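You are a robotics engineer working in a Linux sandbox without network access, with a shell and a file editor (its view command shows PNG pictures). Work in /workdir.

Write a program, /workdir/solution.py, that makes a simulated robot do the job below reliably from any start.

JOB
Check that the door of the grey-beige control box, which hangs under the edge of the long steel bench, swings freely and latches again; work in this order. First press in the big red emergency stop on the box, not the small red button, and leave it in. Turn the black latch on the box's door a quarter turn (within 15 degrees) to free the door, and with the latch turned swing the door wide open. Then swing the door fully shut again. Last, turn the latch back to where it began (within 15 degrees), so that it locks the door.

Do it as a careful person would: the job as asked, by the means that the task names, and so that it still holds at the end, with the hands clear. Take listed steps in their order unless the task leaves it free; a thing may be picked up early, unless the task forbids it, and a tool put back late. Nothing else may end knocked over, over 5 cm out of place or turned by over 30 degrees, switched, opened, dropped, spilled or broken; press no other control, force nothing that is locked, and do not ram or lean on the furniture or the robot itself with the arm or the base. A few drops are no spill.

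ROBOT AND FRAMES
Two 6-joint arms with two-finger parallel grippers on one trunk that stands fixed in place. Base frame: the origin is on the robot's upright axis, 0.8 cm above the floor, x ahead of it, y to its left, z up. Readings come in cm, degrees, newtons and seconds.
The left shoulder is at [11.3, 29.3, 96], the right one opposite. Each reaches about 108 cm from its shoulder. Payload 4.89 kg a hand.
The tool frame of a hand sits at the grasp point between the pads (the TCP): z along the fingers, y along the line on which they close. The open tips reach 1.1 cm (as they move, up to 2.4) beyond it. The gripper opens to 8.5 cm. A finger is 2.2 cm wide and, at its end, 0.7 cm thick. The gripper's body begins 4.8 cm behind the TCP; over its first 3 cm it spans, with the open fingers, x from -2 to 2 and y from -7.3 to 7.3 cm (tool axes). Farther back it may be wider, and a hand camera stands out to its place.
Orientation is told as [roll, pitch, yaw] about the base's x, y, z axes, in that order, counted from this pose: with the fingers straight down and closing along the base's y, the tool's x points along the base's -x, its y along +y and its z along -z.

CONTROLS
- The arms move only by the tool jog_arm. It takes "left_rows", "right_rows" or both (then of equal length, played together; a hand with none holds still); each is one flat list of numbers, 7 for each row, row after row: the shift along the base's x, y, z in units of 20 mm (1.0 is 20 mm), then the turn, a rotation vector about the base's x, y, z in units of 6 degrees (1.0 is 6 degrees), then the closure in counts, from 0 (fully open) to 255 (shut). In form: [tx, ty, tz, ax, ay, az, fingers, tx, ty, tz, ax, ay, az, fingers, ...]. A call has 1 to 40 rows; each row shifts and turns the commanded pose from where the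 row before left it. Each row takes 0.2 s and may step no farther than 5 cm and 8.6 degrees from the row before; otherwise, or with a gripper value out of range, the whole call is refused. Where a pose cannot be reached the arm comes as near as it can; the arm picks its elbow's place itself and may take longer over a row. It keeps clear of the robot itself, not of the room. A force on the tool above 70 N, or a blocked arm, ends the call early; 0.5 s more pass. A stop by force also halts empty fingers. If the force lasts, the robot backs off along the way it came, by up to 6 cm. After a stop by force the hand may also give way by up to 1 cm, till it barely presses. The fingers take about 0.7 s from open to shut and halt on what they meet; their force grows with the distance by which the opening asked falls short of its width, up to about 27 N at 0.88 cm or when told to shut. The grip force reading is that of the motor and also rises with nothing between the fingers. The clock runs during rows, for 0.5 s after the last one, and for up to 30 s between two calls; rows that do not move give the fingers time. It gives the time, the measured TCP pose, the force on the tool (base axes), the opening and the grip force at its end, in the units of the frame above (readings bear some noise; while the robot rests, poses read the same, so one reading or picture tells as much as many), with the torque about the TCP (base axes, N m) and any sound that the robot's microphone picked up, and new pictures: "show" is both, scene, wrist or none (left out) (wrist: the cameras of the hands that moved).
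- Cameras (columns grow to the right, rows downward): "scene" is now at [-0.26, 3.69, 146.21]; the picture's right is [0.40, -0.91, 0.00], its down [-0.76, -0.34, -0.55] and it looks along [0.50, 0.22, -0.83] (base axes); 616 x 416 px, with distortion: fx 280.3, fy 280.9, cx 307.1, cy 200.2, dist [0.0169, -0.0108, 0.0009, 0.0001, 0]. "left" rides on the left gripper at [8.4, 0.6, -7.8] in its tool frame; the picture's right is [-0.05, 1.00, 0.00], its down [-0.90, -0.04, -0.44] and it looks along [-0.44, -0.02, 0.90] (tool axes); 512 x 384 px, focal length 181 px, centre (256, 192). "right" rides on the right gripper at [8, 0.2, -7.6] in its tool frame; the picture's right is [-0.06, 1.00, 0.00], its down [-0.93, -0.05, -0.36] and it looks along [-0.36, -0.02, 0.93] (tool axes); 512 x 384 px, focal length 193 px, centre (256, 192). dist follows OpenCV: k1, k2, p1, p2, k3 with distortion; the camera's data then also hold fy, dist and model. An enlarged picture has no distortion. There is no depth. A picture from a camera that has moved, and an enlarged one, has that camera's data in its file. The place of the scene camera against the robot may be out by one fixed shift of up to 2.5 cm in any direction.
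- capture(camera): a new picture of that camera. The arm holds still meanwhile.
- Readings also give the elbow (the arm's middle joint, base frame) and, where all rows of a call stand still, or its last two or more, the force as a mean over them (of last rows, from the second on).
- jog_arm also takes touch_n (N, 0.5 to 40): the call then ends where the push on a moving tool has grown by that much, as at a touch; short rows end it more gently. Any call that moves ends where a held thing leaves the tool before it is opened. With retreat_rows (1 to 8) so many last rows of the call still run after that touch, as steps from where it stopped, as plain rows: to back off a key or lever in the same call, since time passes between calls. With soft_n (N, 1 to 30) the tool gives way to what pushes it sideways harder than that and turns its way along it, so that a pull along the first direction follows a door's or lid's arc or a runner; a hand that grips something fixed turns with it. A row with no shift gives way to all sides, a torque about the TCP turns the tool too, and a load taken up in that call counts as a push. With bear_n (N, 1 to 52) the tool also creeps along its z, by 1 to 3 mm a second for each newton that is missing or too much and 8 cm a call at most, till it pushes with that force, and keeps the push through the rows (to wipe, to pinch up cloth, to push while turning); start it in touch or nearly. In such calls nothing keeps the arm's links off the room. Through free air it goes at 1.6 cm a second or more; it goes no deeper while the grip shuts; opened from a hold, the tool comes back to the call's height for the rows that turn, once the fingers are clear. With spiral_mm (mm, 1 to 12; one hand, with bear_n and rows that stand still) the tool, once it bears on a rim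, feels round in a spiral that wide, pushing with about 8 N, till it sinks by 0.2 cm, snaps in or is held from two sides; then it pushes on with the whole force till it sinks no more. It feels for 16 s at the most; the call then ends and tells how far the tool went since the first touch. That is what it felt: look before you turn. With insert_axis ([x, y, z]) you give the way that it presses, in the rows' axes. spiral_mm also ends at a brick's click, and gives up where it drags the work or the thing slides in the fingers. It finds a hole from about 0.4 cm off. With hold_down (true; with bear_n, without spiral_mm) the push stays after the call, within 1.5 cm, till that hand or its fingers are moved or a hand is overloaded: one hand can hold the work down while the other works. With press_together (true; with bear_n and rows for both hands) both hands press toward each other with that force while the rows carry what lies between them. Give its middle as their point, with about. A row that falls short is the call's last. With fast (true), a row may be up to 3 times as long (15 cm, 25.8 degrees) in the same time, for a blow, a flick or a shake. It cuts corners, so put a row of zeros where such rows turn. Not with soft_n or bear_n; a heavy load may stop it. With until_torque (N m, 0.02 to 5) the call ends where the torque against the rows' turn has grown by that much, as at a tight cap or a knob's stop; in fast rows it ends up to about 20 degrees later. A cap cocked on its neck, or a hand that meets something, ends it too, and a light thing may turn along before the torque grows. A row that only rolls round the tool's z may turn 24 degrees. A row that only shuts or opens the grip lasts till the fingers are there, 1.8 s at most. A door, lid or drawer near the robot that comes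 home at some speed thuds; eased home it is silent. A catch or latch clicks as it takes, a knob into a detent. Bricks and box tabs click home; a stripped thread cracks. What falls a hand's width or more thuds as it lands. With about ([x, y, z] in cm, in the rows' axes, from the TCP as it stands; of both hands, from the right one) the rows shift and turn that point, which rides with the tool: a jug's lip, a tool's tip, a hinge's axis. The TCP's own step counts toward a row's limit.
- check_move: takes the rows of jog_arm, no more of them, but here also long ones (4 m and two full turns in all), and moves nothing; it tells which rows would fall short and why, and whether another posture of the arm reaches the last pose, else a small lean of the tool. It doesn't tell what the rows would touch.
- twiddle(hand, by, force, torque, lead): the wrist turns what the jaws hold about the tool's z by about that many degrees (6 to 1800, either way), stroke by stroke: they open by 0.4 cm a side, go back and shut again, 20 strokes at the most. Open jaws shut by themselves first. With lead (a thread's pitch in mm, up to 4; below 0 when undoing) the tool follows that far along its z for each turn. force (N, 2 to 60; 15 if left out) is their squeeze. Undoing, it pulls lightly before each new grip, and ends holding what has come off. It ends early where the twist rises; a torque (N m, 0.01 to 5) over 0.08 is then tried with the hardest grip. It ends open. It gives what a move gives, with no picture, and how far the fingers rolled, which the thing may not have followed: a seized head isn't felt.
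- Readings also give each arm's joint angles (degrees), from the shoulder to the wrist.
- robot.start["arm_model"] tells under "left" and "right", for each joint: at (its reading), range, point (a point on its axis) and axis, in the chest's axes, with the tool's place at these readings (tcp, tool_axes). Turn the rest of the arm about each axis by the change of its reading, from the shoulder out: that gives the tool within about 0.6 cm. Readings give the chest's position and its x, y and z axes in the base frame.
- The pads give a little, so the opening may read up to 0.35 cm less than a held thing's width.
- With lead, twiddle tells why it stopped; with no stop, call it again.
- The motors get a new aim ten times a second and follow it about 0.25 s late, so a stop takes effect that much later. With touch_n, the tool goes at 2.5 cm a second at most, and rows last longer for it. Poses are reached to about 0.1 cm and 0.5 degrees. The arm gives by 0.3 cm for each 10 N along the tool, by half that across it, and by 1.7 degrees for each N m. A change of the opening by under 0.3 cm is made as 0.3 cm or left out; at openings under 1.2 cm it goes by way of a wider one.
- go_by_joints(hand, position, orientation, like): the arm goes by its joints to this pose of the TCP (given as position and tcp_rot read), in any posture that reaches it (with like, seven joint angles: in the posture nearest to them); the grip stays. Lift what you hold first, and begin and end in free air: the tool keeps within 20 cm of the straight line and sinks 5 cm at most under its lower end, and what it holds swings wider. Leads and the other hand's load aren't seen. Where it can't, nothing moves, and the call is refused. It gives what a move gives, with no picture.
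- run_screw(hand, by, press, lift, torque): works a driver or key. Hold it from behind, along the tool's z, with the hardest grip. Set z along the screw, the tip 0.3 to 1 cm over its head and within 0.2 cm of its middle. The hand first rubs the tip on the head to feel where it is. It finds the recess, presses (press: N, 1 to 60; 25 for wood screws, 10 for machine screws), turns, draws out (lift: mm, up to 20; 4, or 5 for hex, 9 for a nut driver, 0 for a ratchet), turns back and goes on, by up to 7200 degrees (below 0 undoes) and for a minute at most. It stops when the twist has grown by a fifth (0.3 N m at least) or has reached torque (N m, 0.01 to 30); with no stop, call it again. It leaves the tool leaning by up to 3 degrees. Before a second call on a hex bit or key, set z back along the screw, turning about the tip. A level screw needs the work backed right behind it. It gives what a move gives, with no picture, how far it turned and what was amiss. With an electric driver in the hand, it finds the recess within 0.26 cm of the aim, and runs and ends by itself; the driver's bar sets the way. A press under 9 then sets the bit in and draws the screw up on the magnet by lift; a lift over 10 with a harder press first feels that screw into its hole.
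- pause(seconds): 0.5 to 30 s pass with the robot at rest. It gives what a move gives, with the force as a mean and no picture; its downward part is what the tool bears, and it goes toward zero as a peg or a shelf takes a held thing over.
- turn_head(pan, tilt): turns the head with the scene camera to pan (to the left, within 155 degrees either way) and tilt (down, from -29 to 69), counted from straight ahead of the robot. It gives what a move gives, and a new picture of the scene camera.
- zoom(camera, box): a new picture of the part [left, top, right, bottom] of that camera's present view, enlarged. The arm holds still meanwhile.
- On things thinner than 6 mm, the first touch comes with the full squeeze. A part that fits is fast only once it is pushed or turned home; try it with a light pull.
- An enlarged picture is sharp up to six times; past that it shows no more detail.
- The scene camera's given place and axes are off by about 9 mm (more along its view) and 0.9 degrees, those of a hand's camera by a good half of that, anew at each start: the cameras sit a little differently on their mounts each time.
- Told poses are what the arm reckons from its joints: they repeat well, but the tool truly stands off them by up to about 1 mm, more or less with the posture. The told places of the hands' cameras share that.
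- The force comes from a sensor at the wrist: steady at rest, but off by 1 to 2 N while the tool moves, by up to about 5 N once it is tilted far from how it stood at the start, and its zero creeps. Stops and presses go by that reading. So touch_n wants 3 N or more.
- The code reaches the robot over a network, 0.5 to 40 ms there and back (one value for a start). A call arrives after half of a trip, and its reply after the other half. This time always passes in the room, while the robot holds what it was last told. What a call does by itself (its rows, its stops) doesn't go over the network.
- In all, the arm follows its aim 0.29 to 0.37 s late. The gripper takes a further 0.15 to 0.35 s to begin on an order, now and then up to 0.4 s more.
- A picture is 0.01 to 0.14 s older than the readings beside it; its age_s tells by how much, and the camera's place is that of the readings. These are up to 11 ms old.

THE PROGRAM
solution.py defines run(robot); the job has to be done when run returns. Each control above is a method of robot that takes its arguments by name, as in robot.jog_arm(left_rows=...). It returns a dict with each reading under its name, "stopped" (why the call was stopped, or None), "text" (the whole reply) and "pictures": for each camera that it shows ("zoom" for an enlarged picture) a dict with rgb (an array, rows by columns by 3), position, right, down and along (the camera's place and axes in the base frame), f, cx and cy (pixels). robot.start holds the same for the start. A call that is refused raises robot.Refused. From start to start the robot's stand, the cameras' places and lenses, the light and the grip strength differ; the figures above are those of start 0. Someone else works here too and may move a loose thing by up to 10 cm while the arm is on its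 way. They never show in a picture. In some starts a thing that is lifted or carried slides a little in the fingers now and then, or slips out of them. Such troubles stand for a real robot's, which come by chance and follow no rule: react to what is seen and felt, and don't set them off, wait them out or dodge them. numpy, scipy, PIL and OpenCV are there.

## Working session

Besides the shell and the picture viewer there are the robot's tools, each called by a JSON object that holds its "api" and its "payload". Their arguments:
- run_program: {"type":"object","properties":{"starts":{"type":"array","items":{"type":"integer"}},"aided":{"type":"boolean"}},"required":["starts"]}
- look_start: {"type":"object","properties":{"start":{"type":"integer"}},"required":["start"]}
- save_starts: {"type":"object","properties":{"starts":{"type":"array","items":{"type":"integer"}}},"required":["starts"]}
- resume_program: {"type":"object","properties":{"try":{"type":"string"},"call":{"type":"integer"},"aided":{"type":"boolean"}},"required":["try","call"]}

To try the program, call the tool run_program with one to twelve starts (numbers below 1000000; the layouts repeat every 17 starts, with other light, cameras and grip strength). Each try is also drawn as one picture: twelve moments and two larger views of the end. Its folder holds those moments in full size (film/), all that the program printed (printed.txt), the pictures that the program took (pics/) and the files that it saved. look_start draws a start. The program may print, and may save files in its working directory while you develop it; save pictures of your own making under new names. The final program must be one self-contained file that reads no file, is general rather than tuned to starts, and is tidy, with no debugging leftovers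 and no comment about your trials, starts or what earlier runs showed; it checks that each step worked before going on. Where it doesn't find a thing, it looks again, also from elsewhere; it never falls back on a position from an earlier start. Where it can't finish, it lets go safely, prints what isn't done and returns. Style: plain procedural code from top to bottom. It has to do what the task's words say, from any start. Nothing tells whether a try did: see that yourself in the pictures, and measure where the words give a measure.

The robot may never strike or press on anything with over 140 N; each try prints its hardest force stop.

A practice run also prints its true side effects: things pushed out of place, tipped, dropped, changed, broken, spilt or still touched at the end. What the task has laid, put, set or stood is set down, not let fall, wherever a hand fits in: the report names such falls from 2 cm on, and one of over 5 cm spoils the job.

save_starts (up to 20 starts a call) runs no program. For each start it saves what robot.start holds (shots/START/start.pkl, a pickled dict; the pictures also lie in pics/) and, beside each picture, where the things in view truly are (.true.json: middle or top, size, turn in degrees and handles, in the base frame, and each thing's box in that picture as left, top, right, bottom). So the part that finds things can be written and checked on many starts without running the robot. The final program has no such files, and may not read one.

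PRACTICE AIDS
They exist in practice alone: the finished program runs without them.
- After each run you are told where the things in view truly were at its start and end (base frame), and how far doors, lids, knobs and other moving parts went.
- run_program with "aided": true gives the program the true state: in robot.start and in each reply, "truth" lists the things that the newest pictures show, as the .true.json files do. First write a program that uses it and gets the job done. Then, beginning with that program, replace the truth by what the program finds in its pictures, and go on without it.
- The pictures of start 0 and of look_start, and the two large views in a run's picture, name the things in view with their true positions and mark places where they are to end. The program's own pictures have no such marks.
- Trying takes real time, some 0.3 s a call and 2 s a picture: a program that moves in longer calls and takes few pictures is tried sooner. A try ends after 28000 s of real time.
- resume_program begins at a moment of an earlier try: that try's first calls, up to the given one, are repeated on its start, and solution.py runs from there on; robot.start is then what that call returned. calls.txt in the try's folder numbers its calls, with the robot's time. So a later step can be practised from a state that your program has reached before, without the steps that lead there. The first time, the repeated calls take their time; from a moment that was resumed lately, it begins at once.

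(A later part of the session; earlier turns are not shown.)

{"api": "run_program", "payload": {"starts": [73120,85003,85009,85014,85006,85007]}}

```text
start 73120: the program ran to its end; ended at 233 s after 64 calls; force stops 0; side effects: none; picture: runs/019_start73120/film.png
truly, at the start (base frame, cm): line control box emergency stop middle [70.9, 18.0, 63.7], slid to 0.0 (shut 0.0, open 0.9); control box latch middle [73.2, 24.4, 53.0], turned to 0.0 degrees (shut 0.0, open 90.0); control box door middle [74.6, 20.1, 46.7], turned to 0.0 degrees (shut 0.0, open 100.0); carton blank middle [71.3, -14.7, 81.0], turned -87.0 degrees; carton blank middle [71.3, -15.6, 81.3], turned -87.0 degrees; carton blank middle [71.7, -15.2, 80.8], turned -88.0 degrees; carton blank middle [74.3, 0.4, 81.4], turned -168.0 degrees; carton blank middle [74.3, 0.7, 81.3], turned -171.0 degrees; carton blank middle [74.3, 1.0, 81.1], turned -174.0 degrees; carton blank middle [74.3, 1.3, 80.9], turned -177.0 degrees; card scrap middle [66.7, 56.9, 80.8], turned -28.0 degrees; tape measure middle [74.9, 46.7, 82.5], turned -121.0 degrees; drive shaft middle [68.2, -23.9, 60.7], turned to 0.0 degrees (shut 0.0, open 360.0); carton blank middle [78.3, -31.3, 80.9], turned -168.0 degrees; cardboard pad middle [76.5, 22.4, 80.9], turned 179.0 degrees
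truly, at the end (base frame, cm): line control box emergency stop middle [71.8, 18.0, 63.7], slid to 0.9 (shut 0.0, open 0.9); control box latch middle [73.2, 24.4, 52.9], turned to 6.6 degrees (shut 0.0, open 90.0); control box door middle [74.6, 20.1, 46.7], turned to 0.0 degrees (shut 0.0, open 100.0); line drive button middle [73.1, 22.5, 63.4], slid to -0.0 (shut 0.0, open 0.4); inner plug middle [64.6, -54.9, 81.7], turned 179.0 degrees; cardboard pad middle [76.5, 22.4, 80.9], turned 179.0 degrees; carton blank middle [74.3, 1.3, 80.9], turned -177.0 degrees; carton blank middle [74.3, 1.0, 81.1], turned -174.0 degrees; carton blank middle [74.3, 0.7, 81.3], turned -171.0 degrees; carton blank middle [74.3, 0.4, 81.4], turned -168.0 degrees; drive shaft middle [68.2, -23.9, 60.7], turned to 0.0 degrees (shut 0.0, open 360.0)
truly, parts that move: line control box emergency stop slides from 0 (shut) to 9 (open) mm: 0 at the start, 0 to 9 on the way, 9 at the end; control box latch turns from 0 (shut) to 90 (open) degrees: 0 at the start, 0 to 89.5 on the way, 6.6 at the end; control box door turns from 0 (shut) to 100 (open) degrees: 0 at the start, 0 to 94.3 on the way, 0 at the end; drive shaft turns from 0 (shut) to 360 (open) degrees: 0 at the start, 0 to 0 on the way, 0 at the end; line drive button slides from 0 (shut) to 4 (open) mm: -0 at the start, -0 to -0 on the way, -0 at the end; line control box isolator switch turns from 0 (shut) to 90 (open) degrees: 90 at the start, 90 to 90 on the way, 90 at the end
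Done: stop in by 1.0 cm, door at -0.6 degrees, latch at 6.6.

start 85003: the program ran to its end; ended at 231 s after 66 calls; force stops 0; side effects: none; picture: runs/019_start85003/film.png
truly, at the start (base frame, cm): line control box emergency stop middle [70.9, 18.0, 63.7], slid to 0.0 (shut 0.0, open 0.9); control box latch middle [73.1, 24.4, 53.0], turned to 0.0 degrees (shut 0.0, open 90.0); control box door middle [74.6, 20.1, 46.7], turned to 0.0 degrees (shut 0.0, open 100.0); carton blank middle [71.3, -14.6, 81.0], turned -87.0 degrees; carton blank middle [71.3, -15.5, 81.3], turned -87.0 degrees; snapped rubber band middle [64.2, 39.0, 80.9]; carton blank middle [74.3, 0.4, 81.4], turned -168.0 degrees; carton blank middle [74.3, 0.7, 81.3], turned -171.0 degrees; carton blank middle [74.3, 1.0, 81.1], turned -174.0 degrees; carton blank middle [74.3, 1.3, 80.9], turned -177.0 degrees; card scrap middle [66.7, 56.9, 80.8], turned -28.0 degrees; tape measure middle [74.9, 46.7, 82.5], turned -121.0 degrees; carton blank middle [81.8, -14.6, 81.1], turned -177.0 degrees; snapped rubber band middle [77.9, 37.5, 80.8]; carton blank middle [78.3, -31.3, 80.9], turned -168.0 degrees; carton blank middle [78.7, -31.6, 80.8], turned -169.0 degrees
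truly, at the end (base frame, cm): line control box emergency stop middle [71.8, 18.0, 63.7], slid to 0.9 (shut 0.0, open 0.9); control box latch middle [73.1, 24.4, 52.9], turned to 6.4 degrees (shut 0.0, open 90.0); control box door middle [74.6, 20.1, 46.7], turned to 0.0 degrees (shut 0.0, open 100.0); line drive button middle [73.1, 22.5, 63.4], slid to -0.0 (shut 0.0, open 0.4); inner plug middle [64.6, -54.9, 81.7], turned 179.0 degrees; snapped rubber band middle [64.2, 39.0, 80.9]; cardboard pad middle [76.5, 22.4, 80.9], turned 179.0 degrees; carton blank middle [74.3, 1.3, 80.9], turned -177.0 degrees; carton blank middle [74.3, 1.0, 81.1], turned -174.0 degrees; carton blank middle [74.3, 0.7, 81.3], turned -171.0 degrees; carton blank middle [74.3, 0.4, 81.4], turned -168.0 degrees; drive shaft middle [68.2, -23.9, 60.7], turned to 0.0 degrees (shut 0.0, open 360.0)
truly, parts that move: line control box emergency stop slides from 0 (shut) to 9 (open) mm: 0 at the start, 0 to 9 on the way, 9 at the end; control box latch turns from 0 (shut) to 90 (open) degrees: 0 at the start, 0 to 89.8 on the way, 6.4 at the end; control box door turns from 0 (shut) to 100 (open) degrees: 0 at the start, 0 to 95.9 on the way, 0 at the end; drive shaft turns from 0 (shut) to 360 (open) degrees: 0 at the start, 0 to 0 on the way, 0 at the end; line drive button slides from 0 (shut) to 4 (open) mm: -0 at the start, -0 to -0 on the way, -0 at the end; line control box isolator switch turns from 0 (shut) to 90 (open) degrees: 90 at the start, 90 to 90 on the way, 90 at the end
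Done: stop in by 0.9 cm, door at 0.3 degrees, latch at 6.4.

start 85009: the program ran to its end; ended at 227 s after 58 calls; force stops 0; side effects: none; picture: runs/019_start85009/film.png
truly, at the start (base frame, cm): line control box emergency stop middle [71.1, 26.9, 64.0], slid to 0.0 (shut 0.0, open 0.9); control box latch middle [72.5, 33.6, 53.2], turned to 0.0 degrees (shut 0.0, open 90.0); control box door middle [74.5, 29.4, 47.0], turned to 0.0 degrees (shut 0.0, open 100.0); snapped rubber band middle [61.8, 46.9, 81.2]; snapped rubber band middle [75.5, 47.1, 81.1]; tape measure middle [68.0, 65.3, 82.8], turned 153.0 degrees; carton blank middle [76.8, 9.9, 81.7], turned -160.0 degrees; carton blank middle [76.7, 10.2, 81.5], turned -163.0 degrees; carton blank middle [76.7, 10.5, 81.3], turned -166.0 degrees; carton blank middle [76.6, 10.8, 81.1], turned -169.0 degrees; carton blank middle [76.5, -6.1, 81.3], turned -73.0 degrees; carton blank middle [76.7, -6.9, 81.6], turned -72.0 degrees; carton blank middle [77.1, -6.5, 81.1], turned -73.0 degrees; cardboard pad middle [76.1, 32.0, 81.2], turned -173.0 degrees; drive shaft middle [73.9, -15.0, 61.0], turned to 0.0 degrees (shut 0.0, open 360.0); line drive button middle [72.7, 31.6, 63.7], slid to -0.0 (shut 0.0, open 0.4)
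truly, at the end (base frame, cm): line control box emergency stop middle [72.0, 27.0, 64.0], slid to 0.9 (shut 0.0, open 0.9); control box latch middle [72.5, 33.6, 53.2], turned to 6.1 degrees (shut 0.0, open 90.0); control box door middle [74.5, 29.4, 47.0], turned to 0.0 degrees (shut 0.0, open 100.0); line drive button middle [72.7, 31.6, 63.7], slid to -0.0 (shut 0.0, open 0.4); snapped rubber band middle [61.8, 46.9, 81.2]; cardboard pad middle [76.1, 32.0, 81.2], turned -173.0 degrees; carton blank middle [76.6, 10.8, 81.1], turned -169.0 degrees; carton blank middle [76.7, 10.5, 81.3], turned -166.0 degrees; carton blank middle [76.7, 10.2, 81.5], turned -163.0 degrees; carton blank middle [76.8, 9.9, 81.7], turned -160.0 degrees; drive shaft middle [73.9, -15.0, 61.0], turned to 0.0 degrees (shut 0.0, open 360.0)
truly, parts that move: line control box emergency stop slides from 0 (shut) to 9 (open) mm: 0 at the start, 0 to 9 on the way, 9 at the end; control box latch turns from 0 (shut) to 90 (open) degrees: 0 at the start, 0 to 90 on the way, 6.1 at the end; control box door turns from 0 (shut) to 100 (open) degrees: 0 at the start, 0 to 95 on the way, 0 at the end; drive shaft turns from 0 (shut) to 360 (open) degrees: 0 at the start, 0 to 0 on the way, 0 at the end; line drive button slides from 0 (shut) to 4 (open) mm: -0 at the start, -0 to -0 on the way, -0 at the end
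Done: stop in by 1.0 cm, door at -0.2 degrees, latch at 6.3.

start 85014: the program ran to its end; ended at 236 s after 59 calls; force stops 0; side effects: none; picture: runs/019_start85014/film.png
truly, at the start (base frame, cm): line control box emergency stop middle [71.2, -4.8, 62.2], slid to 0.0 (shut 0.0, open 0.9); control box latch middle [73.0, 1.7, 51.4], turned to 0.0 degrees (shut 0.0, open 90.0); control box door middle [74.7, -2.5, 45.2], turned to 0.0 degrees (shut 0.0, open 100.0); tape measure middle [69.0, 33.2, 80.9], turned 146.0 degrees; snapped rubber band middle [76.8, 15.0, 79.3]; carton blank middle [75.7, -22.1, 79.9], turned -164.0 degrees; carton blank middle [75.7, -21.9, 79.7], turned -167.0 degrees; carton blank middle [75.6, -21.6, 79.5], turned -170.0 degrees; carton blank middle [75.6, -21.3, 79.3], turned -173.0 degrees; carton blank middle [73.6, -37.4, 79.5], turned -83.0 degrees; carton blank middle [73.7, -38.3, 79.8], turned -83.0 degrees; cardboard pad middle [94.3, 28.8, 79.3], turned -177.0 degrees; cardboard pad middle [76.4, -0.1, 79.4], turned -177.0 degrees; carton blank middle [89.0, -35.0, 79.3], turned -134.0 degrees; carton blank middle [89.4, -35.2, 79.5], turned -139.0 degrees; drive shaft middle [71.2, -46.8, 59.1], turned to 0.0 degrees (shut 0.0, open 360.0)
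truly, at the end (base frame, cm): line control box emergency stop middle [72.1, -4.8, 62.2], slid to 0.9 (shut 0.0, open 0.9); control box latch middle [73.0, 1.7, 51.4], turned to 6.8 degrees (shut 0.0, open 90.0); control box door middle [74.7, -2.5, 45.2], turned to 0.0 degrees (shut 0.0, open 100.0); line drive button middle [73.0, -0.2, 61.9], slid to -0.0 (shut 0.0, open 0.4); cardboard pad middle [76.4, -0.1, 79.4], turned -177.0 degrees; carton blank middle [75.6, -21.3, 79.3], turned -173.0 degrees; carton blank middle [75.6, -21.6, 79.5], turned -170.0 degrees; carton blank middle [75.7, -21.9, 79.7], turned -167.0 degrees; carton blank middle [75.7, -22.1, 79.9], turned -164.0 degrees; snapped rubber band middle [76.8, 15.0, 79.3]; drive shaft middle [71.2, -46.8, 59.1], turned to 0.0 degrees (shut 0.0, open 360.0)
truly, parts that move: line control box emergency stop slides from 0 (shut) to 9 (open) mm: 0 at the start, 0 to 9 on the way, 9 at the end; control box latch turns from 0 (shut) to 90 (open) degrees: 0 at the start, 0 to 90 on the way, 6.8 at the end; control box door turns from 0 (shut) to 100 (open) degrees: 0 at the start, 0 to 95.2 on the way, 0 at the end; drive shaft turns from 0 (shut) to 360 (open) degrees: 0 at the start, 0 to 0 on the way, 0 at the end; line drive button slides from 0 (shut) to 4 (open) mm: -0 at the start, -0 to -0 on the way, -0 at the end; line control box isolator switch turns from 0 (shut) to 90 (open) degrees: 90 at the start, 90 to 90 on the way, 90 at the end
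Done: stop in by 0.8 cm, door at 0.3 degrees, latch at 7.2.

start 85006: the program ran to its end; ended at 219 s after 59 calls; force stops 0; side effects: none; picture: runs/019_start85006/film.png
truly, at the start (base frame, cm): line control box emergency stop middle [71.6, -60.9, 62.8], slid to 0.0 (shut 0.0, open 0.9); control box latch middle [78.0, -58.5, 52.0], turned to 0.0 degrees (shut 0.0, open 90.0); control box door middle [75.6, -62.4, 45.7], turned to 0.0 degrees (shut 0.0, open 100.0); carton blank middle [46.9, -82.3, 80.1], turned -137.0 degrees; carton blank middle [46.2, -82.8, 80.3], turned -137.0 degrees; carton blank middle [46.8, -82.9, 79.8], turned -138.0 degrees; carton blank middle [60.4, -74.9, 80.4], turned 142.0 degrees; carton blank middle [60.6, -74.7, 80.3], turned 139.0 degrees; carton blank middle [60.8, -74.5, 80.1], turned 136.0 degrees; carton blank middle [61.0, -74.3, 79.9], turned 134.0 degrees; carton blank middle [54.7, -88.2, 79.9], turned 140.0 degrees; carton blank middle [54.5, -88.7, 80.1], turned 136.0 degrees; drive shaft middle [37.9, -85.9, 59.7], turned to 0.0 degrees (shut 0.0, open 360.0); cardboard pad middle [78.6, -62.3, 80.0], turned 129.0 degrees; carton blank middle [37.6, -99.6, 79.9], turned 154.0 degrees
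truly, at the end (base frame, cm): line control box emergency stop middle [72.2, -61.6, 62.8], slid to 0.9 (shut 0.0, open 0.9); control box latch middle [78.0, -58.5, 52.0], turned to 6.1 degrees (shut 0.0, open 90.0); control box door middle [75.6, -62.4, 45.7], turned to 0.0 degrees (shut 0.0, open 100.0); line drive button middle [76.4, -59.7, 62.5], slid to -0.0 (shut 0.0, open 0.4); cardboard pad middle [78.6, -62.3, 80.0], turned 129.0 degrees; carton blank middle [61.0, -74.3, 79.9], turned 134.0 degrees; carton blank middle [60.8, -74.5, 80.1], turned 136.0 degrees; carton blank middle [60.6, -74.7, 80.3], turned 139.0 degrees; carton blank middle [60.4, -74.9, 80.4], turned 142.0 degrees; drive shaft middle [37.9, -85.9, 59.7], turned to 0.0 degrees (shut 0.0, open 360.0)
truly, parts that move: line control box emergency stop slides from 0 (shut) to 9 (open) mm: 0 at the start, 0 to 9 on the way, 9 at the end; control box latch turns from 0 (shut) to 90 (open) degrees: 0 at the start, 0 to 89.6 on the way, 6.1 at the end; control box door turns from 0 (shut) to 100 (open) degrees: 0 at the start, 0 to 96 on the way, 0 at the end; drive shaft turns from 0 (shut) to 360 (open) degrees: 0 at the start, 0 to 0 on the way, 0 at the end; line drive button slides from 0 (shut) to 4 (open) mm: -0 at the start, -0 to -0 on the way, -0 at the end; line control box isolator switch turns from 0 (shut) to 90 (open) degrees: 90 at the start, 90 to 90 on the way, 90 at the end
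Done: stop in by 0.9 cm, door at 0.2 degrees, latch at 7.1.

start 85007: the program ran to its end; ended at 236 s after 59 calls; force stops 0; side effects: none; picture: runs/019_start85007/film.png
truly, at the start (base frame, cm): line control box emergency stop middle [72.8, 0.9, 62.4], slid to 0.0 (shut 0.0, open 0.9); control box latch middle [75.3, 7.2, 51.7], turned to 0.0 degrees (shut 0.0, open 90.0); control box door middle [76.6, 2.8, 45.4], turned to 0.0 degrees (shut 0.0, open 100.0); tape measure middle [76.1, 39.3, 81.2], turned -155.0 degrees; carton blank middle [71.8, -32.6, 80.0], turned -89.0 degrees; carton blank middle [75.5, -16.8, 80.1], turned -170.0 degrees; carton blank middle [75.5, -16.5, 80.0], turned -173.0 degrees; carton blank middle [75.5, -16.2, 79.8], turned -176.0 degrees; carton blank middle [75.5, -15.9, 79.6], turned -179.0 degrees; snapped rubber band middle [80.6, 20.1, 79.5]; drive shaft middle [68.4, -40.9, 59.4], turned to 0.0 degrees (shut 0.0, open 360.0); carton blank middle [85.2, -30.1, 79.6], turned -173.0 degrees; carton blank middle [85.4, -30.6, 79.8], turned -177.0 degrees; cardboard pad middle [78.6, 5.1, 79.6], turned 177.0 degrees; carton blank middle [76.2, -49.2, 79.6], turned -163.0 degrees; line drive button middle [75.2, 5.3, 62.1], slid to -0.0 (shut 0.0, open 0.4)
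truly, at the end (base frame, cm): line control box emergency stop middle [73.7, 0.9, 62.4], slid to 0.9 (shut 0.0, open 0.9); control box latch middle [75.3, 7.2, 51.6], turned to 6.7 degrees (shut 0.0, open 90.0); control box door middle [76.6, 2.8, 45.4], turned to 0.0 degrees (shut 0.0, open 100.0); line drive button middle [75.2, 5.3, 62.1], slid to -0.0 (shut 0.0, open 0.4); cardboard pad middle [78.6, 5.1, 79.6], turned 177.0 degrees; carton blank middle [75.5, -15.9, 79.6], turned -179.0 degrees; carton blank middle [75.5, -16.2, 79.8], turned -176.0 degrees; carton blank middle [75.5, -16.5, 80.0], turned -173.0 degrees; carton blank middle [75.5, -16.8, 80.1], turned -170.0 degrees; drive shaft middle [68.4, -40.9, 59.4], turned to 0.0 degrees (shut 0.0, open 360.0)
truly, parts that move: line control box emergency stop slides from 0 (shut) to 9 (open) mm: 0 at the start, 0 to 9 on the way, 9 at the end; control box latch turns from 0 (shut) to 90 (open) degrees: 0 at the start, 0 to 89.8 on the way, 6.7 at the end; control box door turns from 0 (shut) to 100 (open) degrees: 0 at the start, 0 to 95 on the way, 0 at the end; drive shaft turns from 0 (shut) to 360 (open) degrees: 0 at the start, 0 to 0 on the way, 0 at the end; line drive button slides from 0 (shut) to 4 (open) mm: -0 at the start, -0 to -0 on the way, -0 at the end; line control box isolator switch turns from 0 (shut) to 90 (open) degrees: 90 at the start, 90 to 90 on the way, 90 at the end
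Done: stop in by 0.9 cm, door at 0.5 degrees, latch at 7.0.
```

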